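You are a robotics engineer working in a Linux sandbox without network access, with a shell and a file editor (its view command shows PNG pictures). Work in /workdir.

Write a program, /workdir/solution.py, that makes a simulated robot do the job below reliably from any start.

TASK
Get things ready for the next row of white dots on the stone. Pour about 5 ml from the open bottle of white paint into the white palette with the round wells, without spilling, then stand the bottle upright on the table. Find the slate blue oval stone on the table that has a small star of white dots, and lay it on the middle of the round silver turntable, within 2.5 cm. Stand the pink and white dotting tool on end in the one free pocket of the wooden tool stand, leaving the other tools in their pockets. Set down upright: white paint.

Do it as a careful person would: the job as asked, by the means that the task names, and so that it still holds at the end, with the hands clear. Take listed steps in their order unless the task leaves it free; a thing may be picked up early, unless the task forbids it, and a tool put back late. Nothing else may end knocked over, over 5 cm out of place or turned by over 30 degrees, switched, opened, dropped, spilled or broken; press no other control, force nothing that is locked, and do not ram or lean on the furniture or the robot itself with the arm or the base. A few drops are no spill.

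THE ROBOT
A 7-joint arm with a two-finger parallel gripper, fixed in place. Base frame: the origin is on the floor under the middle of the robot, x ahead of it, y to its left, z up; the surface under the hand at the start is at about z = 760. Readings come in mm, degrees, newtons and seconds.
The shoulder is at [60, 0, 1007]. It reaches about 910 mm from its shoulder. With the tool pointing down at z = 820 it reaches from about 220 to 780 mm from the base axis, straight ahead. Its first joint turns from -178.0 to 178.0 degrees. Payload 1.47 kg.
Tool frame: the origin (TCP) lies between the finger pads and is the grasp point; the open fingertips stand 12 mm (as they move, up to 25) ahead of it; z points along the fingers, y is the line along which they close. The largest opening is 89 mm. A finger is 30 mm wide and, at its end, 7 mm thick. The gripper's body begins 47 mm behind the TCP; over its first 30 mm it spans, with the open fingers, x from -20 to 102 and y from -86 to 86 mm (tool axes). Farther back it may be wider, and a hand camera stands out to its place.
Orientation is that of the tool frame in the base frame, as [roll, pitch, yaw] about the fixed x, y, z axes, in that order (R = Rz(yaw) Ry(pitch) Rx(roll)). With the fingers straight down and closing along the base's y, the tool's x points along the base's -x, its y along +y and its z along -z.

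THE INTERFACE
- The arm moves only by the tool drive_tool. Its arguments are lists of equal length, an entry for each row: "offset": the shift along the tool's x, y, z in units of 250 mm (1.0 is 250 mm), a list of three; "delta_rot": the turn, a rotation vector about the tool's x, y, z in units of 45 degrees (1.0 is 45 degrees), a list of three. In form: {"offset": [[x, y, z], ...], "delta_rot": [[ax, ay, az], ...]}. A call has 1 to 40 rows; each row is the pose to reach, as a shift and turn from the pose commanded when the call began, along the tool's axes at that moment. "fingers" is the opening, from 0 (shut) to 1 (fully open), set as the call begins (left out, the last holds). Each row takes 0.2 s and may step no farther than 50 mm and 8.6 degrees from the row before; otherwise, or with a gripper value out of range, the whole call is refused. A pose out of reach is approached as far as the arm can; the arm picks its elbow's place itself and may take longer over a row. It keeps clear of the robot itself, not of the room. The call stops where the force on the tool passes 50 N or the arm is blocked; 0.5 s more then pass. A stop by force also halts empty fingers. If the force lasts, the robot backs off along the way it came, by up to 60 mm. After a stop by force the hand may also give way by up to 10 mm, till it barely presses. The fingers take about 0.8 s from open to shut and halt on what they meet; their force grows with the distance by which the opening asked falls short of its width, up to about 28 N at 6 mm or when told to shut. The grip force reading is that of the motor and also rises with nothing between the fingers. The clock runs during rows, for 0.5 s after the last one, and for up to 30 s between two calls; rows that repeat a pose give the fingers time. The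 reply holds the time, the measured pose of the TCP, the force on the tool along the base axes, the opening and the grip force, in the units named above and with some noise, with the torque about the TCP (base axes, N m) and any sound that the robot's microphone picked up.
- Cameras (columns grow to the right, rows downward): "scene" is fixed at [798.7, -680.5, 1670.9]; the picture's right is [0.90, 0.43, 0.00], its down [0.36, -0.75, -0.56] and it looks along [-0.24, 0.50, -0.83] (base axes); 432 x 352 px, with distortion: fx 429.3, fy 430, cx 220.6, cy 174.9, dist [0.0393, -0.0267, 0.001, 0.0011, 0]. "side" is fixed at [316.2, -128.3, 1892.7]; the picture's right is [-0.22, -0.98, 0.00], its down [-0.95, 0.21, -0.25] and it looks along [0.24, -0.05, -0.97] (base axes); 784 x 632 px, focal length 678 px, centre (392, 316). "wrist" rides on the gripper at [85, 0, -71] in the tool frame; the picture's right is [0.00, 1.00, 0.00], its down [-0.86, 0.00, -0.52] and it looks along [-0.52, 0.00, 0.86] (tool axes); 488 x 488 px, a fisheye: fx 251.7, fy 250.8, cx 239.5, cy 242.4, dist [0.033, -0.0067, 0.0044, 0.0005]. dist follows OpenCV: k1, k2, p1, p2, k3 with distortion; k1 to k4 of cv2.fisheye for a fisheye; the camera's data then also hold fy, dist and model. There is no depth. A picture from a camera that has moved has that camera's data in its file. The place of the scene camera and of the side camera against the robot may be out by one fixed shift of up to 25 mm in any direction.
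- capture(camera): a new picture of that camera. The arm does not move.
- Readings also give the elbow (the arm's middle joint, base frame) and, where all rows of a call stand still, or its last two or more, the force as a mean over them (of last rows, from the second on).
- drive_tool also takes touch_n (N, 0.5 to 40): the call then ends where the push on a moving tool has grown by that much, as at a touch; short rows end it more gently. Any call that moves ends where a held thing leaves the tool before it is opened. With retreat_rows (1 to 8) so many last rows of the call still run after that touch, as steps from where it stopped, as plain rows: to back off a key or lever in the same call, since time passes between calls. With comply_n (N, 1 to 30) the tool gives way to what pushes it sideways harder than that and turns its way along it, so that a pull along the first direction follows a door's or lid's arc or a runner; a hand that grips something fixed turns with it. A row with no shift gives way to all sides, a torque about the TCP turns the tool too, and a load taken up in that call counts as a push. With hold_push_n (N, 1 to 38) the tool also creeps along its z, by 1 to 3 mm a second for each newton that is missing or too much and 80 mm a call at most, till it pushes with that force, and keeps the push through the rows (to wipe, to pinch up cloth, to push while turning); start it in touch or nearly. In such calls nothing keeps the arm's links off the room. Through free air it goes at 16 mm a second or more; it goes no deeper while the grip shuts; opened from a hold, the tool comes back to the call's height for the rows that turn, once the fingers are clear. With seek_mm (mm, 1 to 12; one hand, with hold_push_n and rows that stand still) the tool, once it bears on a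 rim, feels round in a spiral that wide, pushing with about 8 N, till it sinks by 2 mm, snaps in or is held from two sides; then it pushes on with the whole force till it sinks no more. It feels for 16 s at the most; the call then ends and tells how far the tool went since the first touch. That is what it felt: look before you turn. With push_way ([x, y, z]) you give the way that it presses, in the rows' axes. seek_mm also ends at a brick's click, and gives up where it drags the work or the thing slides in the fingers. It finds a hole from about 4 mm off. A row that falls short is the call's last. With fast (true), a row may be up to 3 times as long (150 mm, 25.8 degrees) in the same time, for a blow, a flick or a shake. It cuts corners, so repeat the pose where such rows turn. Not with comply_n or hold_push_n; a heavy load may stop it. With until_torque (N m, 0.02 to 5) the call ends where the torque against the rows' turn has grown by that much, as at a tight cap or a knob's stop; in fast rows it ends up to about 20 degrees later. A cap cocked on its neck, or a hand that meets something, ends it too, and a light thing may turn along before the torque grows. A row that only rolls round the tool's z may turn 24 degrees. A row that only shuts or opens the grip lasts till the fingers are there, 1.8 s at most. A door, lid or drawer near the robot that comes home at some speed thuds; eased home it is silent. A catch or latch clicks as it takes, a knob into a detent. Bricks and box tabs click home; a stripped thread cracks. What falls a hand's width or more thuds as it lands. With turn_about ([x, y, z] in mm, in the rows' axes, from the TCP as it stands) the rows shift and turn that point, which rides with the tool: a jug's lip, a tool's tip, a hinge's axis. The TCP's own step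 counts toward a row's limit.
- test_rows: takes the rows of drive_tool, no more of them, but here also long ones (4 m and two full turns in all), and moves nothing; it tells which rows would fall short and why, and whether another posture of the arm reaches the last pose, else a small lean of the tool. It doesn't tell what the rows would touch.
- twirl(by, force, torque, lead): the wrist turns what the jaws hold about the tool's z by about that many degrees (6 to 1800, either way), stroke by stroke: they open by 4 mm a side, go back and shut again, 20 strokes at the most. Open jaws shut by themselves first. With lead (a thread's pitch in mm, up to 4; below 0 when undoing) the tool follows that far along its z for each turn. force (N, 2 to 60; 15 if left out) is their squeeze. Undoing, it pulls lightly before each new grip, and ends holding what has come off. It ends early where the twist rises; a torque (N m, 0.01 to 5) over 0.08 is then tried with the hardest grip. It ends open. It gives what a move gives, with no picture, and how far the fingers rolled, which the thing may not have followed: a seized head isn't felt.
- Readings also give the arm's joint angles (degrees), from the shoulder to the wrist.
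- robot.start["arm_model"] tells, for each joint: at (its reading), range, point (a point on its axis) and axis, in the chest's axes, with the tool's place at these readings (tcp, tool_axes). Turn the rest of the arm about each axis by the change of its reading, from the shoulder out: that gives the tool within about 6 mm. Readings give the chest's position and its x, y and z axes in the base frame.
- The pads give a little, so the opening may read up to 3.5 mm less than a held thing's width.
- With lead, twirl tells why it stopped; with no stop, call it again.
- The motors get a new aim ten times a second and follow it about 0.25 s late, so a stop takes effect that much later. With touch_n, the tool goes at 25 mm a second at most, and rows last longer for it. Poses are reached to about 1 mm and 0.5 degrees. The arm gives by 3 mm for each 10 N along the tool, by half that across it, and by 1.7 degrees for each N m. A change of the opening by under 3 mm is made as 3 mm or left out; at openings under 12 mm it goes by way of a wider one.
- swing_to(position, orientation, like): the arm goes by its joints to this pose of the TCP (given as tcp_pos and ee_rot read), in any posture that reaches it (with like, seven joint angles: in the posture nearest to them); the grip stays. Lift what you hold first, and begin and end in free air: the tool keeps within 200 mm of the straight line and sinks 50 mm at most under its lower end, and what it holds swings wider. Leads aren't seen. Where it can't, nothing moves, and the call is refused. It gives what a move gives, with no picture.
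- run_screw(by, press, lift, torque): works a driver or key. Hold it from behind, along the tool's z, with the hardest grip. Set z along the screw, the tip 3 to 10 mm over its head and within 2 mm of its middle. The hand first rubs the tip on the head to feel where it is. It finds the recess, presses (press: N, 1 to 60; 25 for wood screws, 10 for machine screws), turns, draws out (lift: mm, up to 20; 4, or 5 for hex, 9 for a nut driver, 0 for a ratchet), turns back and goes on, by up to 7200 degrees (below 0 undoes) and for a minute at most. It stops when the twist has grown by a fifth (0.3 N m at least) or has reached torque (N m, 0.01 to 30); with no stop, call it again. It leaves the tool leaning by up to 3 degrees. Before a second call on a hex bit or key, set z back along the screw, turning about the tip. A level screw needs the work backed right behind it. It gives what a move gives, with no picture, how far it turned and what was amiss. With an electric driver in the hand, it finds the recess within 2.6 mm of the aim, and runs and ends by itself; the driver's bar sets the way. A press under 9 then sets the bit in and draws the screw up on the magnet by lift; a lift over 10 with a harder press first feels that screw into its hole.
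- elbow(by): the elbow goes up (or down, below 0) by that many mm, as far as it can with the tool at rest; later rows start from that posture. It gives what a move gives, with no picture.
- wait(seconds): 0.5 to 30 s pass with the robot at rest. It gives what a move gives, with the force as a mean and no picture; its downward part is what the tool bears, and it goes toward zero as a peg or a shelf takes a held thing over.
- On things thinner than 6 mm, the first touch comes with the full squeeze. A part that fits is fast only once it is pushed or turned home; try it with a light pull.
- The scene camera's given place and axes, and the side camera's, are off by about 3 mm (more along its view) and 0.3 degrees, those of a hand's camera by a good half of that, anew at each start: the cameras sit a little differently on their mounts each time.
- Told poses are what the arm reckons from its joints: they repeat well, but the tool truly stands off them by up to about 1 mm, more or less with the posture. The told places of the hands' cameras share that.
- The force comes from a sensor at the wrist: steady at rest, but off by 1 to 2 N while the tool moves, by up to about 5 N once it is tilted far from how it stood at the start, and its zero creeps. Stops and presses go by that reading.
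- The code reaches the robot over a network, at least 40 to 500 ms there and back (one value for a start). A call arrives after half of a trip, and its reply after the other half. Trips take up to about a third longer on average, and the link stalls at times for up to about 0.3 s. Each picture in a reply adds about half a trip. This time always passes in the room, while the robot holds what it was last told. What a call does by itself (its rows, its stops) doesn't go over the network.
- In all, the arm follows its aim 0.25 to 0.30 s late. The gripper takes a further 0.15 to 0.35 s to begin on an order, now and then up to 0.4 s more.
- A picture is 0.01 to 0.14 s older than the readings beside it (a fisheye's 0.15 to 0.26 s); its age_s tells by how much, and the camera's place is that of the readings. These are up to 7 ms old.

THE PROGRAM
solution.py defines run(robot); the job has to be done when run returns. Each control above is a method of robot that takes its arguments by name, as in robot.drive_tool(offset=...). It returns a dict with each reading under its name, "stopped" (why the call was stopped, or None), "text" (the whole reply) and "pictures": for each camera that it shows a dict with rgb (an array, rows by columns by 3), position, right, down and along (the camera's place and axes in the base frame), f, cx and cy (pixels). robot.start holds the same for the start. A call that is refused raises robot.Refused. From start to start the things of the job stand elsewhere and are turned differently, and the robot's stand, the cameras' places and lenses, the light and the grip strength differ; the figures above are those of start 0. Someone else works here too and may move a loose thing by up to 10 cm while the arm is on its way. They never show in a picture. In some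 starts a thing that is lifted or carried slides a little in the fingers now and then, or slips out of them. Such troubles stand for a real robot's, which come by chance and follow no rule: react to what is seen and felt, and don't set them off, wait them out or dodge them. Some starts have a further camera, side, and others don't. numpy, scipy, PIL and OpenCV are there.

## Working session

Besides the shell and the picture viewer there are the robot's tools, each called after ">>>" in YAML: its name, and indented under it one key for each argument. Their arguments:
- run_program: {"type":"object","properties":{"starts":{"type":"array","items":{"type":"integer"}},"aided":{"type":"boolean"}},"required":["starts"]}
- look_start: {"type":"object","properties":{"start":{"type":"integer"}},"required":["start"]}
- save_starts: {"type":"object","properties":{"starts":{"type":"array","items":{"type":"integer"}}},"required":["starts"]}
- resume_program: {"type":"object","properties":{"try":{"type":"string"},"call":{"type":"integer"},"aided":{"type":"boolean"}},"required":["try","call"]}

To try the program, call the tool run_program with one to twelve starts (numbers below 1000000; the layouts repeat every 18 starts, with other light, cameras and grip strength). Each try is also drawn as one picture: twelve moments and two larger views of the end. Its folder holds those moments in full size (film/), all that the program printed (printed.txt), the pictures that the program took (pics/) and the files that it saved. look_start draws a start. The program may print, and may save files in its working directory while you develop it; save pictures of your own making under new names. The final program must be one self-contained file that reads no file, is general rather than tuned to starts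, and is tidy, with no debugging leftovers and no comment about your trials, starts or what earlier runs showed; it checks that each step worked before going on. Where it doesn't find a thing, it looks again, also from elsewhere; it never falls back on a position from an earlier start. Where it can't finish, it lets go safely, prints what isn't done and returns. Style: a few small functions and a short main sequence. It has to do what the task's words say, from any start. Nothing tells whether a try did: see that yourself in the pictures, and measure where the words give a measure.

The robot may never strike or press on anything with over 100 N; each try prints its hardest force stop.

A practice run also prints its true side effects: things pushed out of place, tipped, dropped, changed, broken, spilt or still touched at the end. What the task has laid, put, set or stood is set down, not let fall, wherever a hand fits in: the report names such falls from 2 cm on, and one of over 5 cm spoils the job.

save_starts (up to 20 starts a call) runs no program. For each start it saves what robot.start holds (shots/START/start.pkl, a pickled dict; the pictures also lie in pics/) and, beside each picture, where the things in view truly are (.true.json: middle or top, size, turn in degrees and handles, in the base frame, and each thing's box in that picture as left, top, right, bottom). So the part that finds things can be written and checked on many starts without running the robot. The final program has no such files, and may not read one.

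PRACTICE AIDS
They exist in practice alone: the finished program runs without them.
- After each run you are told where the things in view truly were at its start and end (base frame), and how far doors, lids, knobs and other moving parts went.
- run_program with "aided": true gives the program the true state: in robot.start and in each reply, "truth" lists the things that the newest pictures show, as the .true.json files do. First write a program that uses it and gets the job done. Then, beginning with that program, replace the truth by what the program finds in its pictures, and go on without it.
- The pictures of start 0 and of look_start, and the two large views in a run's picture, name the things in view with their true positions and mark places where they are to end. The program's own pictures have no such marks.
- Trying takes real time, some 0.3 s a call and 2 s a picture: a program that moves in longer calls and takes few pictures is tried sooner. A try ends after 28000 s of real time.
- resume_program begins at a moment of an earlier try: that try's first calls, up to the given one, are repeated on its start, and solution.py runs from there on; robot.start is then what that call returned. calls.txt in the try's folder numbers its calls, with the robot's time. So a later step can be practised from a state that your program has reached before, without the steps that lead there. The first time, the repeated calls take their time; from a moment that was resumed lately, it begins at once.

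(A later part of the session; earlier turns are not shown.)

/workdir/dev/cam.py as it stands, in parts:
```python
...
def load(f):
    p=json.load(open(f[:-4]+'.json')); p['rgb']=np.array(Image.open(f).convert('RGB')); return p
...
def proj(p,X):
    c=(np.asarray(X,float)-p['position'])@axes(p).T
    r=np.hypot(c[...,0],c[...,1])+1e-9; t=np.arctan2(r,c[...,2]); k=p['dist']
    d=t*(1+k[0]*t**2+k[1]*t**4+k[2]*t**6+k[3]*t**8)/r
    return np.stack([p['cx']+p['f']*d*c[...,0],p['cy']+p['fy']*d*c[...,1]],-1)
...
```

View /workdir/v/m1.png

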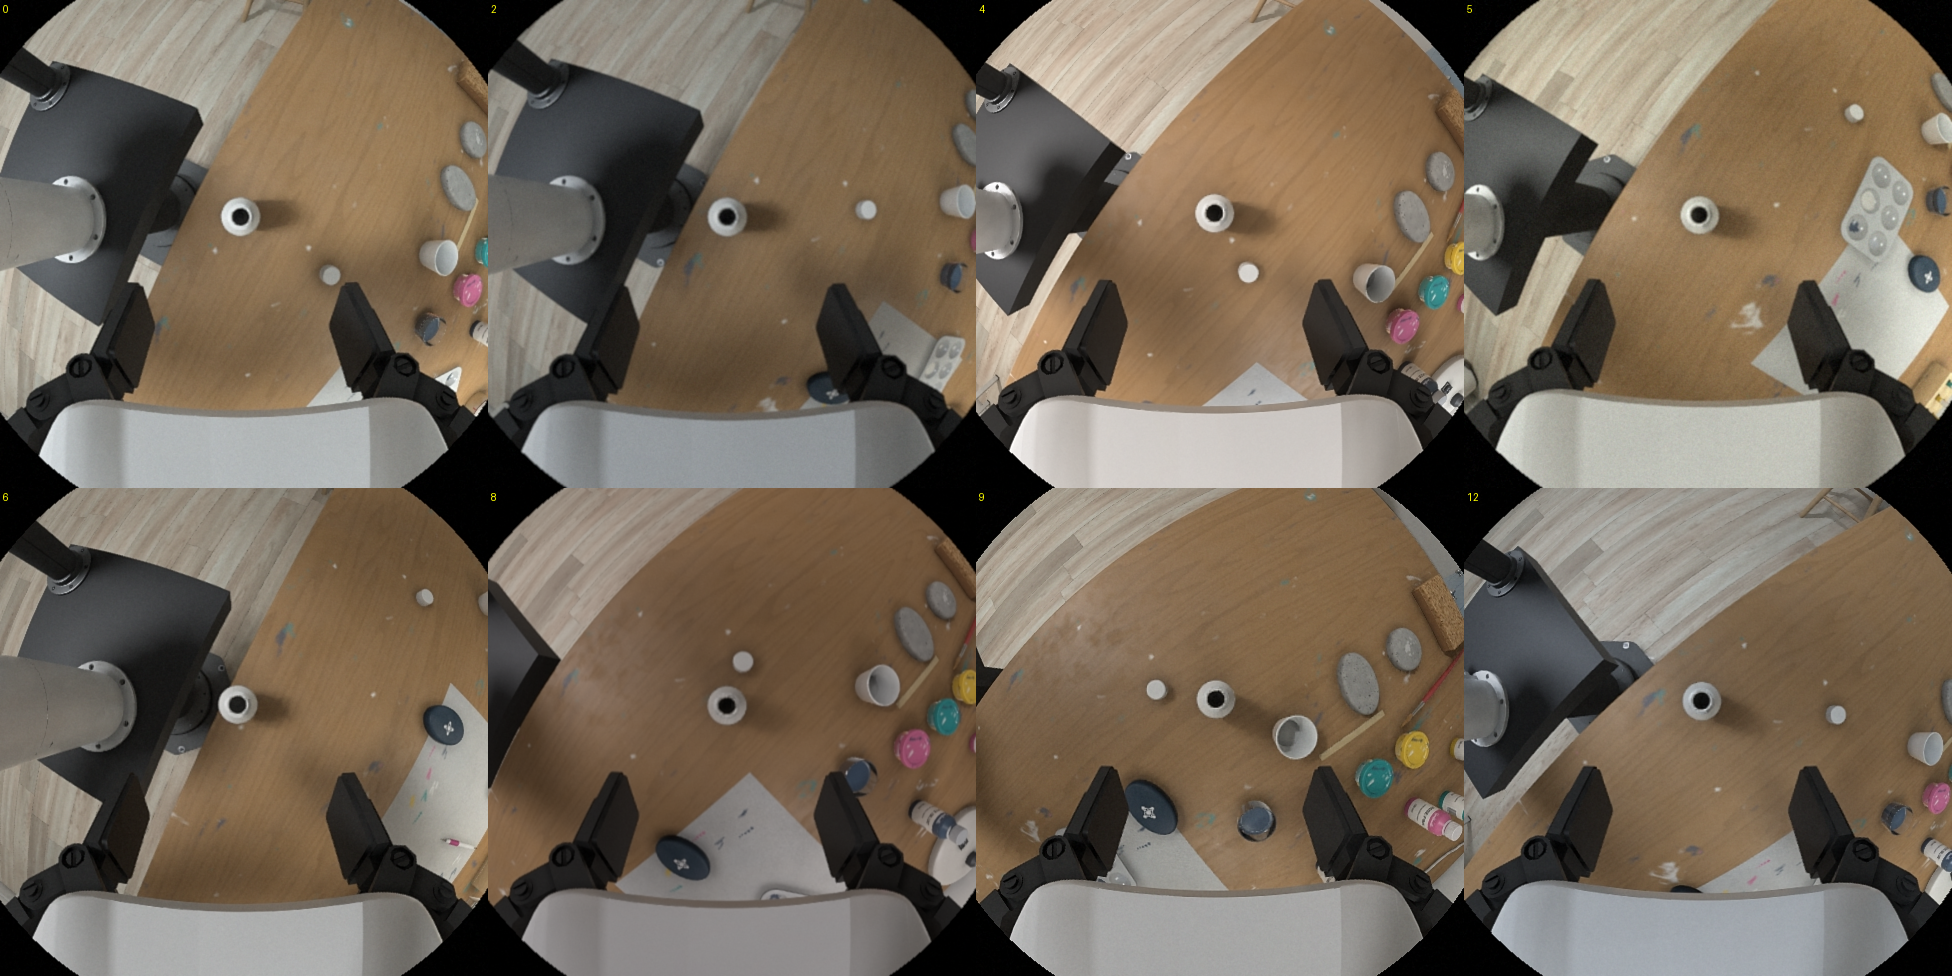

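View /workdir/v/m2.png

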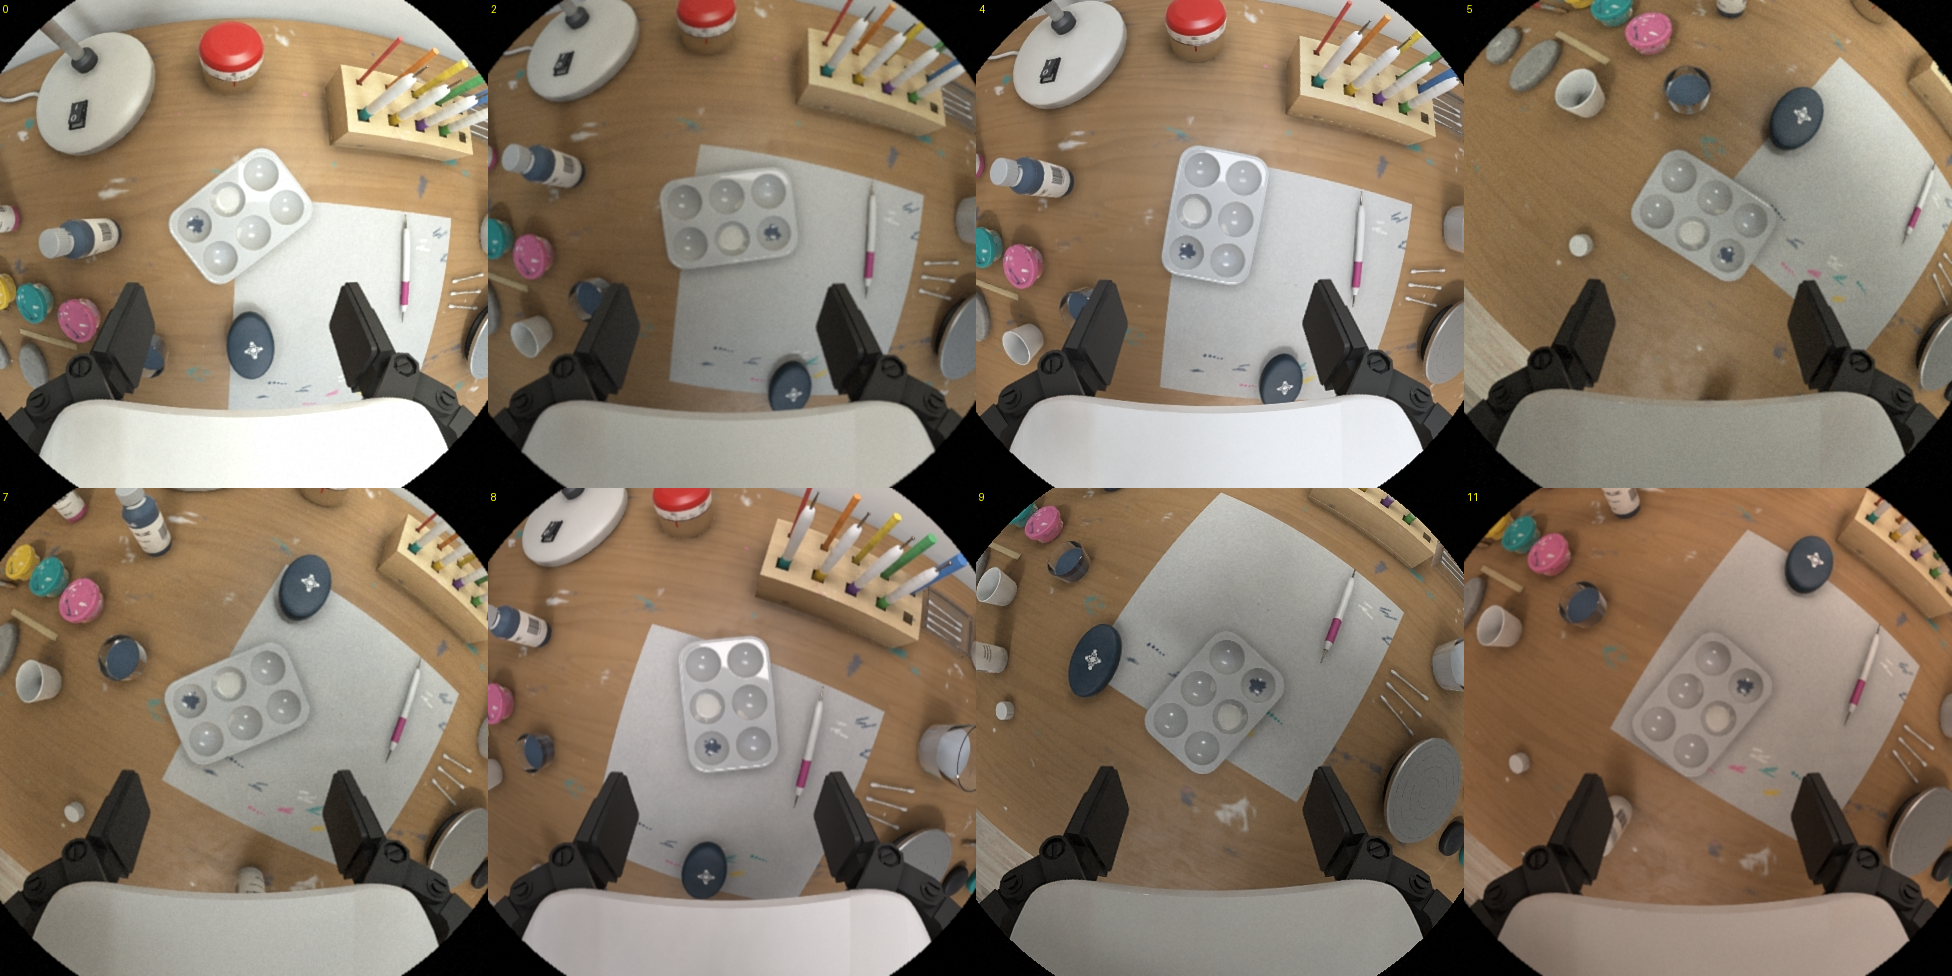

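View /workdir/v/m.png

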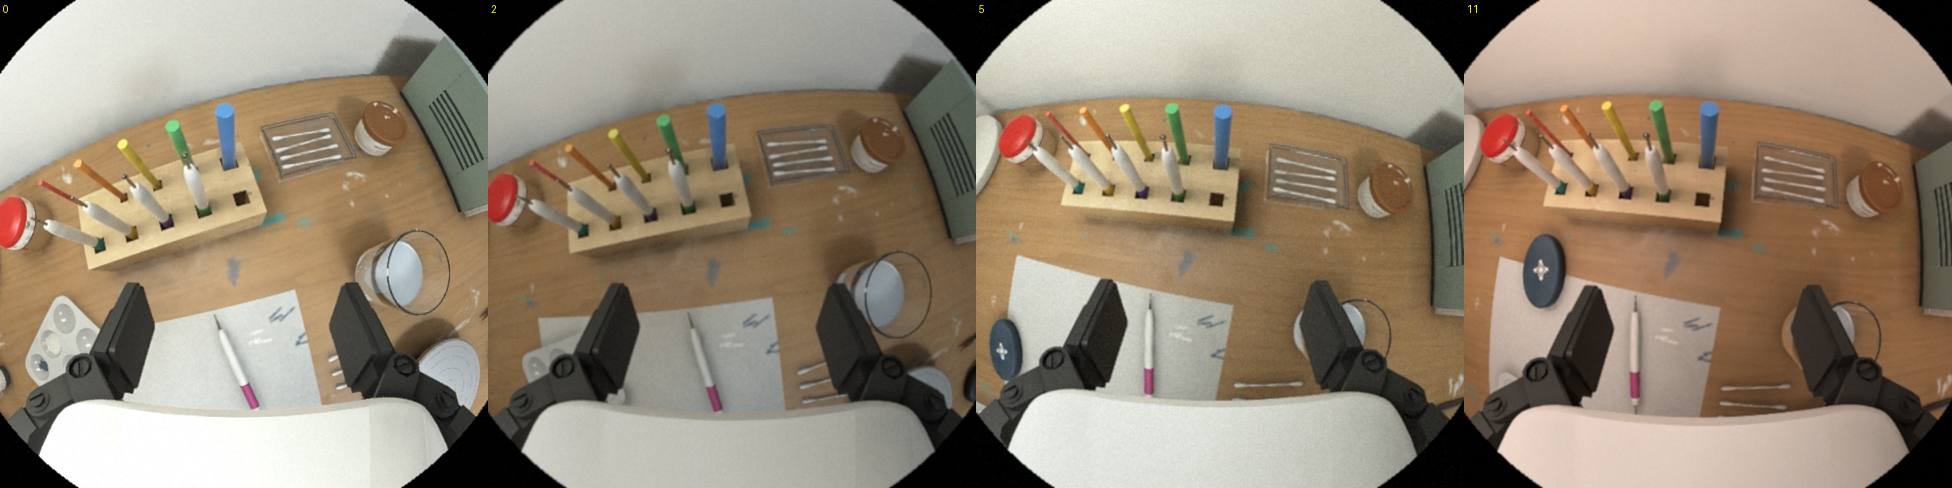

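```bash
cd /workdir; cat > dev/t2.py <<'E'
import sys,pickle,numpy as np,cv2,json
sys.path.insert(0,'dev'); from cam import *
np.set_printoptions(precision=2,suppress=True,linewidth=200)
for s in [0,1,2,3,4,5,6,7,8,9,11,12]:
    out=[]
    for name,th,off in (('ov0',None,0),('stone','slate blue oval stone',[22,0,7]),('tool','pink and white dotting tool',[-26,-2,3]),('turntable','turntable top',[0,0,0]),('pocket','free tool stand pocket',[0,0,44]),('pocket','free tool stand pocket',[15,0,44]),('bottle','white paint bottle',[0,0,50]),('bottle','white paint bottle',[13,0,28])):
        pic,p,R,T=pickle.load(open(f'runs/008_start{s}/{name}.pkl','rb'))
        im=pic['rgb'].astype(float)
        if th is None:
            body=im[435:470,190:290].reshape(-1,3).mean(0); g=body.mean()/body
            c=np.median(im[150:280,100:380].reshape(-1,3),0)*g; out.append(f'{body.round()}')
        else:
            u,v=proj(pic,np.array(T[th].get('centre',T[th].get('top')))+off).round().astype(int); c=im[v-1:v+2,u-1:u+2].mean((0,1))*g
        out.append('%s %3d %5.2f %5.2f|'%(name[:3],c.mean(),(c[0]-c[2])/(c[0]+c[2]),(c[0]+c[2]-2*c[1])/c.sum()))
    print(s,*out)
for s in range(18):
    T={}
    import glob
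    for f in glob.glob(f'shots/{s}/pics/*.true.json'):
        for t in json.load(open(f))['things']: T[t['name']]=t
    print(s,[ (T[n].get('centre',T[n].get('top'))[:2] if n in T else None) for n in ('white paint bottle','paint palette','slate blue oval stone','pink and white dotting tool','free tool stand pocket','turntable top')],T['paint palette']['yaw'])
m=pickle.load(open('shots/0/start.pkl','rb'))['arm_model']; print(m['range'])
E
python dev/t2.py
```

```text
0 [123. 124. 120.] ov0 103  0.22 -0.00| sto  81 -0.14  0.00| too 125  0.13  0.37| tur 159 -0.04  0.00| poc  34  0.42 -0.02| poc 180  0.18 -0.03| bot  21 -0.03  0.02| bot 140  0.02 -0.00|
1 [134. 128. 122.] ov0 108  0.22 -0.01| sto  60 -0.18  0.01| too 108  0.12  0.38| tur 135 -0.04 -0.00| poc  36  0.39 -0.03| poc 171  0.14 -0.02| bot  17  0.07 -0.01| bot 184  0.01 -0.00|
2 [108. 109. 107.] ov0  90  0.22  0.01| sto  54 -0.16  0.01| too 111  0.15  0.36| tur 124 -0.03 -0.00| poc  25  0.40  0.00| poc 129  0.21 -0.03| bot  10 -0.06  0.01| bot 116  0.04  0.00|
3 [150. 142. 129.] ov0 100  0.21 -0.02| sto  52 -0.18  0.01| too 106  0.11  0.36| tur  96 -0.01  0.00| poc  21  0.50 -0.03| poc 134  0.13 -0.02| bot   5  0.17 -0.02| bot 110  0.01  0.00|
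4 [144. 140. 133.] ov0 113  0.21  0.01| sto  73 -0.19  0.01| too 146  0.10  0.35| tur 166 -0.03  0.01| poc  35  0.35 -0.03| poc 161  0.13 -0.02| bot  20  0.06 -0.01| bot 143  0.04  0.00|
5 [116. 113. 102.] ov0  95  0.22 -0.01| sto  79 -0.18  0.01| too 105  0.11  0.35| tur 103 -0.03 -0.00| poc  33  0.44 -0.05| poc 163  0.14 -0.02| bot  15  0.12 -0.02| bot 154 -0.00  0.00|
6 [125. 122. 115.] ov0 100  0.23 -0.01| sto  52 -0.14  0.00| too  90  0.16  0.38| tur 128 -0.03  0.00| poc  32  0.41 -0.02| poc 148  0.19 -0.03| bot  27 -0.00 -0.01| bot 119  0.03 -0.01|
7 [137. 131. 119.] ov0 114  0.21 -0.02| sto 100 -0.17  0.01| too 110  0.09  0.37| tur 130 -0.03  0.00| poc  31  0.37 -0.04| poc 153  0.11 -0.02| bot   3  0.09 -0.18| bot 166 -0.02  0.01|
8 [119. 113. 109.] ov0 102  0.22 -0.01| sto  52 -0.17  0.02| too  98  0.12  0.37| tur 109 -0.03  0.00| poc  28  0.47 -0.02| poc 157  0.15 -0.02| bot  10  0.05 -0.01| bot 131  0.00  0.00|
9 [111. 108. 103.] ov0  88  0.22 -0.01| sto  56 -0.18  0.01| too 102  0.12  0.37| tur  86 -0.02 -0.01| poc  22  0.51 -0.05| poc 135  0.17 -0.03| bot  12  0.05 -0.01| bot 139  0.01 -0.00|
11 [133. 116. 104.] ov0  99  0.20 -0.02| sto  91 -0.13  0.02| too 120  0.11  0.36| tur 106 -0.02  0.00| poc  31  0.47 -0.03| poc 147  0.14 -0.02| bot   9  0.17 -0.01| bot 146  0.00  0.00|
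12 [114. 115. 114.] ov0  90  0.22 -0.01| sto  45 -0.14 -0.01| too  91  0.16  0.37| tur 109 -0.03 -0.00| poc  23  0.53 -0.03| poc 129  0.21 -0.03| bot  12  0.01 -0.05| bot 125  0.04 -0.00|
0 [[279.0, 112.0], [766.0, -8.0], [622.0, -18.0], [703.0, -206.0], [862.0, -258.0], [580.0, -420.0]] 37.0
1 [[426.0, 222.0], [799.0, 203.0], [568.0, 198.0], [753.0, 44.0], [912.0, -8.0], [630.0, -170.0]] -121.0
2 [[261.0, 107.0], [711.0, 56.0], [511.0, -38.0], [703.0, -106.0], [862.0, -158.0], [580.0, -320.0]] -167.0
3 [[285.0, 415.0], [731.0, 325.0], [530.0, 88.0], [703.0, 144.0], [862.0, 92.0], [580.0, -70.0]] -131.0
4 [[335.0, 228.0], [725.0, 61.0], [531.0, -38.0], [703.0, -106.0], [862.0, -158.0], [580.0, -320.0]] 84.0
5 [[368.0, 210.0], [563.0, 359.0], [710.0, 342.0], [753.0, 144.0], [912.0, 92.0], [630.0, -70.0]] -176.0
6 [[238.0, 85.0], [752.0, 202.0], [517.0, 194.0], [703.0, 44.0], [862.0, -8.0], [580.0, -170.0]] -69.0
7 [[434.0, 166.0], [618.0, 272.0], [766.0, 263.0], [703.0, 94.0], [862.0, 42.0], [580.0, -120.0]] 49.0
8 [[431.0, 351.0], [724.0, 189.0], [527.0, 163.0], [703.0, 94.0], [862.0, 42.0], [580.0, -120.0]] 112.0
9 [[461.0, 548.0], [542.0, 266.0], [521.0, 402.0], [703.0, 194.0], [862.0, 142.0], [580.0, -20.0]] -103.0
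10 [[362.0, 393.0], [553.0, 381.0], [553.0, 149.0], [703.0, 194.0], [862.0, 142.0], [580.0, -20.0]] 21.0
11 [[428.0, 313.0], [576.0, 287.0], [780.0, 261.0], [703.0, 144.0], [862.0, 92.0], [580.0, -70.0]] -101.0
12 [[292.0, 279.0], [670.0, 258.0], [511.0, 77.0], [703.0, 94.0], [862.0, 42.0], [580.0, -120.0]] -58.0
13 [[266.0, 280.0], [620.0, 328.0], [528.0, 116.0], [703.0, 144.0], [862.0, 92.0], [580.0, -70.0]] -61.0
14 [[360.0, 503.0], [579.0, 312.0], [727.0, 267.0], [753.0, 144.0], [912.0, 92.0], [630.0, -70.0]] -29.0
15 [[432.0, 476.0], [777.0, 274.0], [571.0, 194.0], [703.0, 94.0], [862.0, 42.0], [580.0, -120.0]] -97.0
16 [[346.0, 342.0], [745.0, 231.0], [608.0, 191.0], [753.0, 44.0], [912.0, -8.0], [630.0, -170.0]] -165.0
17 [[279.0, 410.0], [760.0, 172.0], [742.0, -11.0], [703.0, 44.0], [862.0, -8.0], [580.0, -170.0]] 161.0
[[-175.0, 175.0], [-116.0, 118.0], [-175.0, 175.0], [-3.0, 181.0], [-175.0, 175.0], [-95.0, 178.0], [-175.0, 175.0]]
```

```bash
mkdir -p /workdir/src; cd /workdir; cat > src/10_head.py <<'E'
"""Pour white paint, lay the stone on the turntable and stand the dotting tool in its pocket.

Lengths are in mm and angles in degrees, in the base frame unless said otherwise.
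"""
from collections import namedtuple

import cv2
import numpy as np
from scipy import ndimage, optimize
from scipy.spatial.transform import Rotation

TABLE = 760.0
SHOULDER = np.array([60.0, 0.0, 1007.0])
CAMERA = np.array([85.0, 0.0, -71.0])  # tool frame
UP = np.array([0.0, 0.0, 1.0])

BOTTLE_HEIGHT, BOTTLE_RADIUS, MOUTH_RADIUS = 100.0, 17.0, 6.3
PALETTE_TOP, WELL_RADIUS = TABLE + 12.5, 17.6
WELLS = np.array([[x, y, 0.0] for x in (0.0, -41.5) for y in (0.0, 42.0, -42.0)])  # from the white well
STONE_MIDDLE = 10.0
TURNTABLE_TOP, TURNTABLE_RADIUS = TABLE + 33.0, 60.0
TOOL_AXIS, TOOL_HALF, PINK_MIDDLE = TABLE + 5.5, 68.0, 26.0
STAND_TOP, POCKET_DEPTH = TABLE + 52.0, 44.0

Thing = namedtuple("Thing", "at yaw")


class Failed(Exception):
    """A step that could not be finished."""


# ---------------------------------------------------------------- geometry

def turn(axis, angle):
    return Rotation.from_euler(axis, angle, degrees=True).as_matrix()


def heading(yaw):
    """The level unit vector(s) at this yaw."""
    yaw = np.radians(yaw)
    return np.stack([np.cos(yaw), np.sin(yaw), 0 * yaw], -1)


def yaw_of(vector):
    return np.degrees(np.arctan2(vector[1], vector[0]))


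def bearing(point):
    return yaw_of(point - SHOULDER)


def wrap(angle, period=360):
    return (angle + period / 2) % period - period / 2


def at_height(point, z):
    return np.array([point[0], point[1], z])


def apart(a, b):
    """The level distance between two points."""
    return np.hypot(a[0] - b[0], a[1] - b[1])


def hand(yaw, lean, roll=180):
    """Fingers leaning from straight down toward yaw; at roll 180 the camera leads, at 0 it trails."""
    return turn("z", yaw) @ turn("y", -lean) @ np.diag([-1.0, 1.0, -1.0]) @ turn("z", roll)


E
cat > src/20_see.py <<'E'
# ---------------------------------------------------------------- seeing

class View:
    """A picture of the wrist camera, with its colours balanced on the grey gripper body."""

    def __init__(self, picture):
        rgb = np.asarray(picture["rgb"], np.float32)
        body = rgb[435:470, 190:290].mean((0, 1))
        self.rgb = rgb * (body.mean() / body)
        self.rgb[390:] = 0
        self.eye = np.array(picture["position"], float)
        self.axes = np.array([picture["right"], picture["down"], picture["along"]], float)
        self.focal = np.array([picture["f"], picture["fy"]])
        self.middle = np.array([picture["cx"], picture["cy"]])
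        self.lens = list(picture["dist"])[::-1] + [1.0]

    def colours(self, points):
        """The colours seen at an array (rows, columns, 3) of places; black where out of sight."""
        local = (points - self.eye) @ self.axes.T
        radius = np.hypot(local[..., 0], local[..., 1]) + 1e-9
        angle = np.arctan2(radius, local[..., 2])
        scale = angle * np.polyval(self.lens, angle ** 2) / radius
        pixels = self.middle + self.focal * local[..., :2] * scale[..., None]
        return cv2.remap(self.rgb, pixels.astype(np.float32), None, cv2.INTER_LINEAR)

    def plan(self, z, half, step=1.0, centre=None):
        """A square of places on a level plane, by default under the camera."""
        x, y = np.meshgrid(*[np.arange(-half, half + step / 2, step)] * 2)
        return at_height(self.eye if centre is None else centre, z) + np.dstack([x, y, 0 * x])


def blur(image, sigma):
    return cv2.GaussianBlur(image.astype(np.float32), (0, 0), sigma)


def light(rgb):
    return rgb.mean(-1)


def warmth(rgb):
    """About 0.22 for the table's wood, 0 for white and grey, below 0 for blue."""
    return (rgb[..., 0] - rgb[..., 2]) / (rgb[..., 0] + rgb[..., 2] + 8)


def pinkness(rgb):
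    return (rgb[..., 0] + rgb[..., 2] - 2 * rgb[..., 1]) / (rgb.sum(-1) + 24)


def circle(centre, radii, count=36):
    """Places on level circles, a row for each radius."""
    return centre + np.multiply.outer(np.atleast_1d(radii), heading(np.arange(count) * 360 / count))


def blobs(mask, places, length, width):
    """The patches of the mask whose outline has a length and a width in these ranges."""
    step = places[0, 1, 0] - places[0, 0, 0]
    labels, _ = ndimage.label(ndimage.binary_fill_holes(mask))
    for label, box in enumerate(ndimage.find_objects(labels), 1):
        points = places[box][labels[box] == label]
        if len(points) * step ** 2 > 0.6 * length[0] * width[0]:
            axes = np.linalg.eigh(np.cov(points[:, :2].T))[1]
            size = np.ptp(points[:, :2] @ axes, axis=0) + step
            if length[0] < size[1] < length[1] and width[0] < size[0] < width[1]:
                yield Thing(points.mean(0), yaw_of(axes[:, 1]))


def peaks(score, places, count):
    """The places of the highest local maxima."""
    tops = np.flatnonzero(score == ndimage.maximum_filter(score, 15))
    return places.reshape(-1, 3)[tops[np.argsort(-score.flat[tops])[:count]]]


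def refine(quality, guess, spread):
    """The parameters near the guess that give the highest quality."""
    simplex = np.array(guess) + np.vstack([np.zeros(len(guess)), np.diag(spread)])
    options = {"initial_simplex": simplex, "xatol": 0.02, "fatol": 1.0}
    return optimize.minimize(lambda p: -quality(p), guess, method="Nelder-Mead", options=options).x


def find_bottle(view):
    """The open bottle's mouth: a dark hole in a white ring, on top of a white column."""
    places = view.plan(TABLE + BOTTLE_HEIGHT, 260)
    level = light(view.colours(places))
    hole = np.log((blur(ndimage.grey_closing(level, 19), 2) + 10) / (blur(level, 2) + 10))
    for mouth in peaks(hole, places, 25):
        def contrast(xy):
            inner, outer = light(view.colours(circle(at_height(xy, mouth[2]), MOUTH_RADIUS + np.array([-1.5, 1.5]))))
            return np.mean(outer - inner)
        mouth = at_height(refine(contrast, mouth[:2], [1, 1]), mouth[2])
        inside, ring = view.colours(circle(mouth, [2.0, MOUTH_RADIUS + 1.5]))
        column = np.vstack([view.colours(circle(mouth - drop * UP, 12.0)) for drop in (35, 55, 75)])
        white = (abs(warmth(column)) < 0.12) & (light(column) > 0.4 * np.median(light(ring)))
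        if np.percentile(light(ring), 10) > 1.6 * light(inside).mean() + 12 and abs(warmth(ring.mean(0))) < 0.1 \
                and white.mean() > 0.7:
            return Thing(mouth, 0.0)
    return None


def ring_edges(level, radius):
    """For each place, how well the edges around it follow a circle of this radius (in cells)."""
    dy, dx = np.gradient(blur(np.log(level + 10), 1.0))
    slope = (dx + 1j * dy) ** 2
    slope /= abs(slope) + 0.012 ** 2
    y, x = np.mgrid[-radius - 4:radius + 5, -radius - 4:radius + 5]
    kernel = np.exp(-(np.hypot(x, y) - radius) ** 2 / 2.5 + 2j * np.arctan2(y, x))
    kernel /= abs(kernel).sum()
    return cv2.filter2D(slope.real, -1, kernel.real) + cv2.filter2D(slope.imag, -1, kernel.imag)


def find_palette(view, half=300, centre=None):
    """The well that has held white paint; the blue-stained well lies beside it, at yaw + 90."""
    places = view.plan(PALETTE_TOP, half, 1.0, centre)
    rgb = view.colours(places)
    rings = ring_edges(light(rgb), 17)

    def roundness(pose):
        wells = pose[:2] + (WELLS @ turn("z", pose[2]).T - places[0, 0])[:, :2]
        return ndimage.map_coordinates(rings, wells.T[::-1], order=1).mean()

    level = light(rgb)
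    stain = blur(ndimage.grey_closing(level, 21), 3) / (blur(level, 3) + 10) * (blur(warmth(rgb), 3) < -0.04)
    poses = [np.append((spot - heading(yaw + 90) * WELLS[1, 1])[:2], yaw)
             for spot in peaks(stain, places, 12) for yaw in range(0, 360, 4)]
    pose = max((refine(roundness, p, [2, 2, 3]) for p in sorted(poses, key=roundness)[-6:]), key=roundness)
    LOG.append(roundness(pose))
    return Thing(at_height(pose, PALETTE_TOP), pose[2]) if roundness(pose) > 0.2 else None


def find_stone(view, ground=TABLE):
    """The slate blue oval with a white star on its back."""
    places = view.plan(ground + STONE_MIDDLE, 330)
    for stone in blobs(warmth(blur(view.colours(places), 1.2)) < -0.075, places, (70, 100), (42, 66)):
        star = light(view.colours(circle(stone.at + 8 * UP, np.arange(1.0, 11.0))))
        back = light(view.colours(circle(stone.at + 6 * UP, 19.0)))
        if np.percentile(star, 92) > 1.3 * np.median(back):
            return stone
    return None


def find_turntable(view):
    """The grey disc of the turntable's size with wood around it."""
    places = view.plan(TURNTABLE_TOP, 330, 2.0)
    rgb = blur(view.colours(places), 0.8)
    grey = ndimage.binary_opening((warmth(rgb) < 0.08) & (light(rgb) > 45), iterations=4)
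    for disc in blobs(grey, places, (108, 135), (108, 130)):
        def edge(xy):
            rim = view.colours(circle(at_height(xy, TURNTABLE_TOP), TURNTABLE_RADIUS + np.array([-4, -2, 2, 4]), 72))
            silver = light(rim) * np.clip(1 - 5 * warmth(rim), 0, 1)
            return np.mean(silver[:2] - silver[2:])
        return Thing(at_height(refine(edge, disc.at[:2], [3, 3]), TURNTABLE_TOP), 0.0)
    return None


def find_tool(view):
    """The middle of the lying dotting tool; the yaw points to its pink end."""
    places = view.plan(TOOL_AXIS, 330, 0.75)
    for grip in blobs(pinkness(blur(view.colours(places), 1)) > 0.17, places, (24, 39), (6, 15)):
        def shaft(yaw, start, end):
            """How clearly a rod runs this way from the pink grip."""
            along = grip.at + np.multiply.outer(np.arange(start, end, 2.0), heading(yaw))
            strip = view.colours(along[:, None] + np.multiply.outer(np.arange(-9.0, 10.0), heading(yaw + 90)))
            profile = np.median(light(strip), axis=0)
            return 2 * profile[7:12].mean() - profile[2:5].mean() - profile[14:17].mean()
        yaws = [grip.yaw + flip + skew for flip in (0, 180) for skew in np.arange(-6, 6.1, 0.5)]
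        white = max(yaws, key=lambda yaw: shaft(yaw, 46, 74))
        LOG.append((shaft(white, 46, 74), shaft(white + 180, 46, 74)))
        if shaft(white, 46, 74) > 8:
            return Thing(grip.at + PINK_MIDDLE * heading(white), white + 180)
    return None


def find_pocket(view):
    """The empty pocket: a dark brown square in the pale top of the stand."""
    places = view.plan(STAND_TOP, 330, 0.6)
    level = blur(light(view.colours(places)), 0.8)
    for hole in blobs(level < 0.6 * ndimage.grey_closing(level, 35), places, (10.5, 20), (10.5, 20)):
        inside = view.colours(circle(hole.at, [1.0, 2.5, 4.0]))
        around = view.colours(circle(hole.at, 12.0))
        wood = (warmth(around) > 0.04) & (warmth(around) < 0.3) & (light(around) > 2.5 * light(inside).mean())
        if warmth(inside).min() > 0.1 and abs(pinkness(inside.mean((0, 1)))) < 0.07 and wood.mean() > 0.8:
            return hole
    return None


E
cat > dev/t3.py <<'E'
import sys,pickle,time
LOG=[]
exec(open('src/10_head.py').read()+open('src/20_see.py').read())
np.set_printoptions(precision=1,suppress=True,linewidth=200)
F={'bottle':(find_bottle,'white paint bottle'),'palette':(find_palette,'paint palette'),'stone':(find_stone,'slate blue oval stone'),'turntable':(find_turntable,'turntable top'),'tool':(find_tool,'pink and white dotting tool'),'pocket':(find_pocket,'free tool stand pocket')}
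for what in sys.argv[1:]:
    f,name=F[what]; print(what); t0=time.time(); n=0
    for s in [0,1,2,3,4,5,6,7,8,9,11,12]:
        out=[]
        for shot in ['ov0','ov1','ov2']+list(F):
            pic,p,R,T=pickle.load(open(f'runs/008_start{s}/{shot}.pkl','rb'))
            x=np.array(T[name].get('centre',T[name].get('top'))); yaw=T[name]['yaw']; per=360
            if what=='palette': x=x+20.75*heading(yaw)
            if what=='stone': yaw+=90; per=180
            if what=='tool': yaw+=180
            LOG.clear(); r=f(View(pic)); n+=1
            if r is None: o='-'
            elif shot==what: o='[%.1f %.1f %.1f]'%(*(r.at-x)[:2],wrap(r.yaw-yaw,per) if what in('palette','stone','tool') else 0)
            else: o='%.0f'%apart(r.at,x)+('/%.0f'%wrap(r.yaw-yaw,per) if what in('palette','tool') else '')
            if LOG: o+='('+','.join('%.2g'%v for v in np.ravel(LOG))+')'
            out.append(o)
        print(s,*out)
    print((time.time()-t0)/n)
E
python dev/t3.py bottle palette stone turntable tool pocket
```

```text
bottle
0 2 - 1 [0.6 -0.2 0.0] - - - - 526
1 - - 3 [-2.5 -2.0 0.0] - 1 - - -
2 - - 1 [-1.3 0.3 0.0] - - - - -
3 - - 1 [0.5 -0.7 0.0] - - - - -
4 - - 4 [-2.8 1.4 0.0] - - - 418 -
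5 1 - 2 [-2.3 0.0 0.0] - - - - -
6 - - 2 [-2.4 -0.9 0.0] - - - - -
7 1 - 4 [-2.5 -2.3 0.0] - - - - -
8 - - 2 [-1.5 -3.5 0.0] - - - - -
9 - - - [-1.5 1.3 0.0] - 3 426 - -
11 2 - 1 [-1.2 -2.8 0.0] - - - - -
12 - - 4 [-2.3 -0.2 0.0] - - - - -
0.3555156632705971
palette
0 2/-1(0.61) 3/0(0.51) 610/10(0.24) -(0.17) [0.8 -1.6 0.1](0.74) 3/0(0.69) -(0.18) 3/0(0.72) 3/0(0.45)
1 3/91(0.4) -(0.17) 597/-108(0.24) -(0.17) [0.5 2.0 0.3](0.79) 2/0(0.7) -(0.14) 2/0(0.74) 2/-0(0.67)
2 0/-0(0.82) 1/0(0.72) -(0.2) 197/-41(0.24) [0.0 -0.3 -0.5](0.75) 1/0(0.73) -(0.17) 1/-0(0.74) 376/-122(0.23)
3 2/1(0.7) -(0.13) -(0.18) -(0.081) [0.2 -2.8 0.6](0.77) 2/1(0.67) -(0.16) 2/1(0.77) 3/0(0.74)
4 4/1(0.79) 4/1(0.71) 552/52(0.22) -(0.11) [1.7 1.9 0.5](0.75) 3/0(0.7) -(0.16) 2/1(0.74) -(0.18)
5 2/0(0.46) -(0.15) 7/3(0.26) 4/-0(0.72) [-0.9 1.5 -0.0](0.73) 2/-1(0.52) -(0.18) 3/0(0.59) 420/-41(0.21)
6 2/0(0.71) -(0.14) -(0.17) -(0.15) [-0.8 1.6 -0.1](0.77) 1/-0(0.69) -(0.17) 2/0(0.74) 4/0(0.66)
7 2/-0(0.74) -(0.17) 5/-3(0.4) 5/-0(0.72) [-1.1 0.8 -0.1](0.73) 294/84(0.23) -(0.17) 0/-0(0.72) -(0.18)
8 1/-1(0.83) -(0.16) 513/23(0.22) 405/110(0.21) [-1.2 -0.7 -0.2](0.79) 1/-0(0.8) 0/-1(0.21) 1/-0(0.79) -(0.18)
9 4/0(0.79) -(0.15) 4/0(0.73) -(0.18) [2.6 2.3 0.3](0.74) 4/-0(0.5) 3/0(0.45) 66/103(0.22) -(0.2)
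11 1/0(0.76) -(0.12) 1/0(0.69) 4/0(0.59) [-0.9 -0.9 0.5](0.71) 11/10(0.24) -(0.17) 2/0(0.54) 336/-118(0.23)
12 5/0(0.76) -(0.12) -(0.17) -(0.1) [3.1 2.4 0.0](0.75) 42/-180(0.7) -(0.15) 4/0(0.75) 48/54(0.22)
0.479374870106026
stone
0 2 3 2 - 2 [0.1 -2.6 -0.3] 670 - -
1 4 626 2 346 - [1.5 1.9 0.5] 626 - -
2 1 2 2 - - [1.3 -0.6 -7.3] 543 - -
3 2 421 4 - - [0.6 -1.5 0.5] 423 5 -
4 5 6 6 - - [3.0 1.5 -0.6] 541 6 -
5 6 680 - - 2 [-0.8 1.1 -0.1] 678 2 2
6 2 624 0 1 - [-1.0 1.3 0.2] 625 - -
7 5 677 - - 2 [-2.1 1.0 0.5] 677 2 1
8 1 544 2 5 14 [-0.3 -1.5 -2.3] 545 3 -
9 - 682 - 2 4 [2.7 1.8 -1.0] 681 5 -
11 3 636 - - 0 [-2.0 -0.2 0.6] 638 2 4
12 6 458 5 - - [3.9 2.6 1.1] 458 - -
0.16430609093772042
turntable
0 - - - - - - - - -
1 - - - - - - - - -
2 - - - - - - - - -
3 - - - - - - - - 249
4 - - - - - - - - -
5 - - - - - - - - -
6 - - - - - - - - -
7 - - - - - - - - -
8 - - - - - - - - -
9 - - - - - - - - 244
11 - - - - - - - - 239
12 - - - - - - - - -
0.04773657851748996
tool
0 2/-1(85,-1.9) 3/0(59,-1.3) - - 3/-0(1.2e+02,0.12) 3/-0(1.1e+02,0.02) 2/2(96,1.2) [-0.9 -2.0 0.4](77,0.47) -
1 4/0(88,-1.7) 5/2(1e+02,-1.2) - - - 3/-0(1.1e+02,-0.6) 4/2(1.1e+02,1.4) [-0.5 2.5 0.9](1.1e+02,-0.61) -
2 1/-1(61,0.11) 1/1(56,-2) - - 55/-177(93,-7.4) 1/-0(82,-0.71) 2/2(75,-0.14) [-2.2 0.9 0.8](80,0.39) -
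3 2/2(86,-1.2) 1/2(72,-0.5) - - - 3/1(1e+02,-1.1) 1/2(1e+02,-0.42) [-1.6 -1.8 0.9](1.1e+02,-1.8) -
4 4/-0(78,0.12) 5/1(74,-0.23) - - 2/-0(1.1e+02,-12) 4/-0(89,0.31) 4/3(1.1e+02,-0.17) [0.4 1.6 1.0](93,-0.12) -
5 2/1(75,-1.4) 3/1(74,-0.22) - - 3/-1(93,1.5) 3/-1(1.1e+02,4.7) 1/1(1.1e+02,2.6) [-1.7 2.1 1.0](1.1e+02,0.79) 3/1(1.2e+02,0)
6 2/1(78,0.41) 3/2(79,-0.12) - - - 0/-1(1e+02,-0.86) 4/2(1.2e+02,1.3) [-2.8 1.4 0.6](1.1e+02,0.61) -
7 3/1(96,0.5) 1/2(93,-1.6) - - 3/-0(1.2e+02,1.7) -(6.1,1.7) 1/2(1.2e+02,-0.13) [-1.8 1.7 1.2](1.2e+02,0.32) -
8 0/1(88,-0.39) 1/2(93,0.27) - - 3/0(1e+02,-1.3) 1/0(1e+02,-0.9) 1/2(1.2e+02,0.65) [-2.6 -0.6 0.8](97,-1.1) -
9 5/2(97,0.0052) - - -(3.3,0.83) 4/-0(1e+02,0.24) 3/-1(1.2e+02,0.083) 4/2(1.2e+02,0.23) [1.4 2.0 0.5](1e+02,-0.0043) 2/1(1.3e+02,0)
11 2/2(78,-0.59) 4/2(72,0.0034) - - 2/-0(98,-0.46) 5/-0(96,-0.68) 4/2(1.1e+02,0.092) [-2.7 -0.2 0.8](1.2e+02,-2.3) -
12 6/1(77,1.5) 6/2(70,-0.92) - - 3/-1(1e+02,-3.1) 7/1(89,-1.3) 5/2(1e+02,1.5) [2.1 2.7 1.1](1e+02,-0.73) -
0.2879697459715384
pocket
0 - - - - 3 - - - [0.2 -2.7 0.0]
1 - - - - 3 - 2 - [1.5 1.8 0.0]
2 - - - - 1 - - 1 [-0.4 0.7 0.0]
3 - - - - 5 - 1 3 [-0.2 -2.6 0.0]
4 - - - - 3 - - - [1.6 1.6 0.0]
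5 - - - - - - - 4 [-0.4 1.6 0.0]
6 - - - - 1 - - 0 [-0.8 1.0 0.0]
7 - - - - - 4 - 3 [-0.8 1.2 0.0]
8 - - - - 2 - - 2 [-1.0 -1.5 0.0]
9 - - - - - - - 3 [3.1 1.1 0.0]
11 - - - - - 2 - 1 [-0.7 -0.6 0.0]
12 - - - - 4 - - 4 [4.1 2.4 0.0]
0.455357708312847
```

```bash
cd /workdir; cat > dev/t4.py <<'E'
import sys,pickle,numpy as np,cv2
sys.path.insert(0,'dev'); from cam import *
from PIL import Image
ims=[]
for s in (1,12):
    pic,p,R,T=pickle.load(open(f'runs/008_start{s}/ov1.pkl','rb'))
    for sg,x0 in((-1,80),(1,310)):
        im=np.array(pic['rgb'])[265:375,x0:x0+100]; im=(255*(im/255.)**.6).astype('u1'); im=cv2.resize(im,None,fx=5,fy=5,interpolation=cv2.INTER_CUBIC)
        for P in [(15,44.4,12),(15,51.4,12),(-15,44.4,12),(-15,44.4,-25),(15,44.4,-25),(15,51.4,0),(15,51.4,-10)]:
            u=(proj(pic,p+R@(np.array(P)*[1,sg,1]))-[x0,265]+.5)*5
            cv2.circle(im,(int(u[0]),int(u[1])),3,(255,0,0),-1)
        ims.append(im)
    print(R.T@(np.array(pic['position'])-p), np.array([pic['right'],pic['down'],pic['along']])@R, pic.keys())
Image.fromarray(np.hstack(ims)).save('v/m.png')
E
python dev/t4.py
```

```text
[ 85.34546138   0.54120121 -70.0342011 ] [[ 1.32832091e-03  9.99939098e-01  1.13807840e-03]
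 [-8.55822698e-01  1.78527564e-03 -5.17196116e-01]
 [-5.17282826e-01 -3.17781457e-04  8.55837085e-01]] dict_keys(['position', 'right', 'down', 'along', 'f', 'cx', 'cy', 'fy', 'dist', 'model', 'age_s', 'rgb'])
[ 86.11219446  -0.61044091 -69.54083208] [[-4.05924524e-05  9.99949613e-01 -1.12215596e-03]
 [-8.55958629e-01 -5.30618209e-04 -5.17117080e-01]
 [-5.17065288e-01  8.58537644e-04  8.55953510e-01]] dict_keys(['position', 'right', 'down', 'along', 'f', 'cx', 'cy', 'fy', 'dist', 'model', 'age_s', 'rgb'])
```

View /workdir/v/m.png

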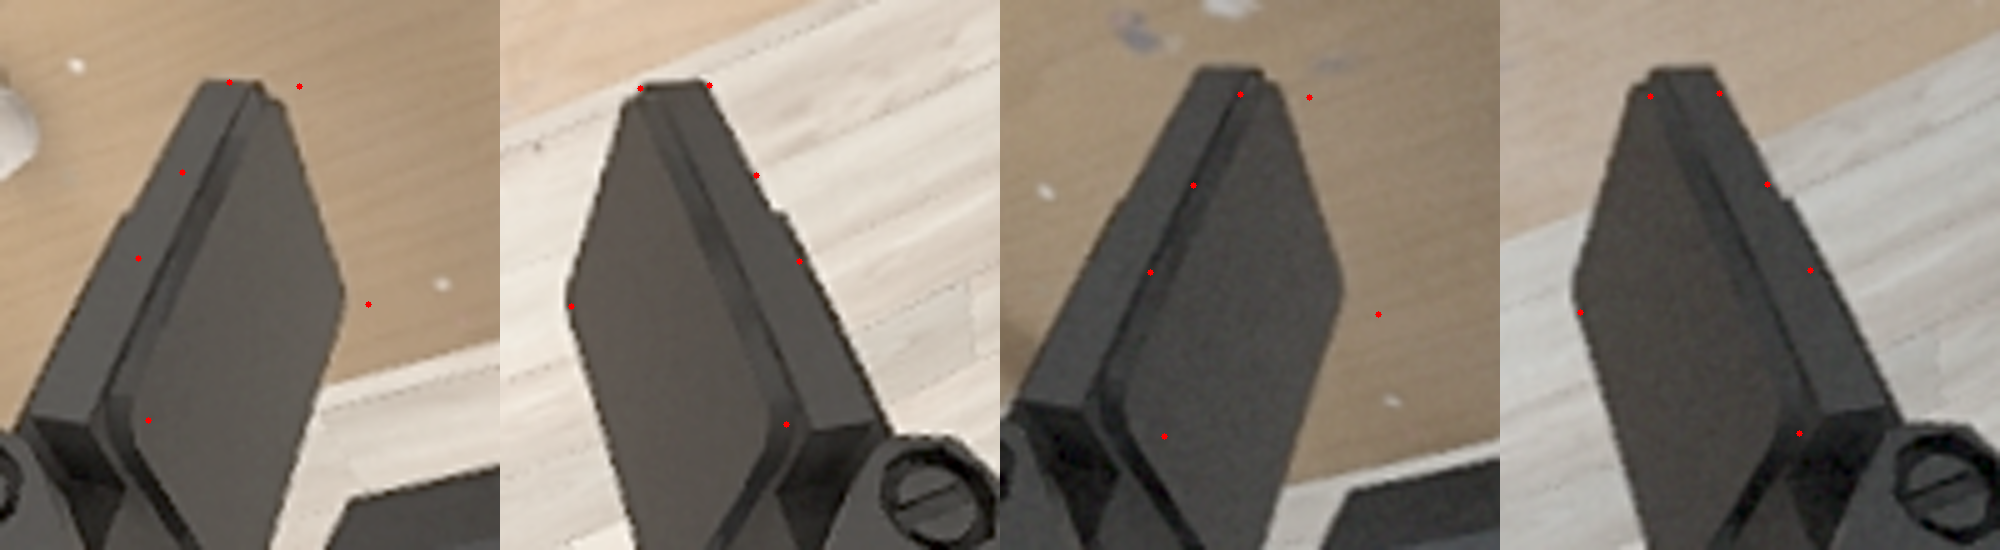

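```bash
cd /workdir; cat > dev/t5.py <<'E'
import sys,pickle,time
LOG=[]
exec(open('src/10_head.py').read()+open('src/20_see.py').read())
np.set_printoptions(precision=2,suppress=True,linewidth=200)
S=[0,1,2,3,4,5,6,7,8,9,11,12]
D={(s,n):pickle.load(open(f'runs/008_start{s}/{n}.pkl','rb')) for s in S for n in ['ov0','ov1','ov2','bottle','palette','stone','turntable','tool','pocket']}
V={k:View(d[0]) for k,d in D.items()}
def edges(c):
    yo,zt,zp,xf=c
    E=[((15,47.5,zt),(15,51.5,zt),(0,0,1)),((15,yo,10),(15,yo,-3),(0,1,0)),((10,44.4,zp),(-12,44.4,zp),(0,-.7,.7)),((xf,44.4,8),(xf,44.4,-12),(0,-1,0))]
    P=np.vstack([np.linspace(a,b,12) for a,b,n in E]); N=np.repeat([n for a,b,n in E],12,0)
    return np.vstack([P,P*[1,-1,1]]),np.vstack([N,N*[1,-1,1]])
def q(k,off,c,w):
    pic,p,R,T=D[k]; P,N=edges(c)
    X=np.array([P+N*w*t for t in (1,.5,-.5,-1)])-off
    L=np.log(light(V[k].colours(p+X@R.T))+20)
    return (L[:2]-L[2:]).mean()
def cal(k,c):
    off=np.zeros(3)
    for w in (4,1.2): off=refine(lambda o:q(k,o,c,w),off,[w/2]*3)
    return off
c=np.array([53,12,11,-15.])
ks=[(s,n) for s in S for n in ('bottle','tool')]
for it in range(4):
    O={k:cal(k,c) for k in ks}; m=np.mean(list(O.values()),0)
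    c=refine(lambda c:sum(q(k,O[k],c,1.2) for k in ks),c,[.5]*4); print(c,m)
for s in S:
    print(s,*[cal((s,n),c) for n in ('ov0','ov1','ov2','bottle','tool','pocket')], (D[s,'tool'][2].T@(V[s,'tool'].eye-D[s,'tool'][1])))
E
python dev/t5.py
```

```text
[ 52.55  12.    11.02 -13.36] [0.37 0.76 0.68]
[ 52.55  12.    11.02 -13.36] [0.37 0.73 0.68]
[ 52.55  12.    11.02 -13.36] [0.37 0.73 0.68]
[ 52.55  12.    11.02 -13.36] [0.37 0.73 0.68]
0 [ 1.19 -1.85  0.74] [ 0.73 -2.4   0.37] [ 1.6  -1.25  0.69] [ 1.19 -0.4   0.84] [ 0.81 -2.1   0.49] [ 0.88 -2.18  0.57] [ 84.75   0.84 -70.27]
1 [ 0.05  1.13 -0.2 ] [-0.28  1.53 -0.24] [0.61 1.23 0.06] [0.77 2.33 0.34] [ 0.21  1.5  -0.29] [-0.02  1.57 -0.24] [ 84.89   0.69 -70.09]
2 [0.21 0.28 2.  ] [ 1.05 -0.08  2.  ] [0.16 0.7  1.83] [-0.44  0.15  1.69] [0.72 0.5  1.8 ] [0.68 0.38 2.27] [ 84.12  -0.65 -70.38]
3 [-0.89 -1.84  3.29] [-0.94 -1.37  3.56] [-0.43 -1.61  3.64] [ 0.49 -0.06  4.09] [-0.56 -1.53  3.67] [-0.56 -1.96  3.59] [ 85.     0.96 -70.31]
4 [-0.71  0.95  0.34] [-0.26  1.1   0.2 ] [-0.99  0.91 -0.3 ] [-1.63  0.16 -0.36] [-0.33  0.45  0.43] [-0.26  1.35  0.77] [ 84.52  -0.21 -70.81]
5 [ 1.08  2.22 -1.48] [ 1.77  2.08 -1.82] [ 0.49  1.92 -2.18] [ 0.12  1.36 -2.43] [ 1.25  2.53 -2.05] [ 1.18  2.27 -1.6 ] [ 84.37  -1.26 -70.22]
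6 [1.35 0.81 2.49] [1.15 0.61 2.18] [1.1  1.73 2.21] [0.5  2.11 1.86] [1.39 0.76 2.39] [1.19 0.69 2.93] [ 83.81   0.42 -70.55]
7 [ 1.78  1.08 -0.91] [ 1.17  1.   -1.06] [ 2.5   1.   -0.81] [ 2.28  2.46 -0.3 ] [ 1.51  0.7  -0.69] [ 2.17  0.77 -0.63] [ 84.85   1.23 -70.48]
8 [1.44 0.06 1.41] [ 1.34 -0.6   1.07] [2.19 0.5  1.45] [1.32 2.38 1.01] [2.18 0.08 1.3 ] [ 1.8  -0.38  2.08] [ 83.48   0.61 -70.44]
9 [-1.17  0.76 -1.07] [-0.82  1.01 -1.56] [-1.78  0.07 -1.12] [-0.57 -0.46 -1.03] [-0.96  1.02 -1.49] [-1.21  0.92 -1.69] [ 85.22  -0.73 -69.94]
11 [ 0.8  -0.7   2.91] [ 0.33 -0.74  2.9 ] [ 1.2  -0.13  3.  ] [0.71 1.85 3.07] [ 1.39 -0.69  2.6 ] [ 1.13 -0.64  3.24] [ 83.92   1.24 -69.81]
12 [-2.51  1.88 -0.76] [-2.72  2.37 -0.69] [-2.77  0.75 -0.06] [-0.44  0.84  0.22] [-2.9   1.48 -0.87] [-2.84  2.18 -0.65] [ 86.2    0.36 -69.4 ]
```

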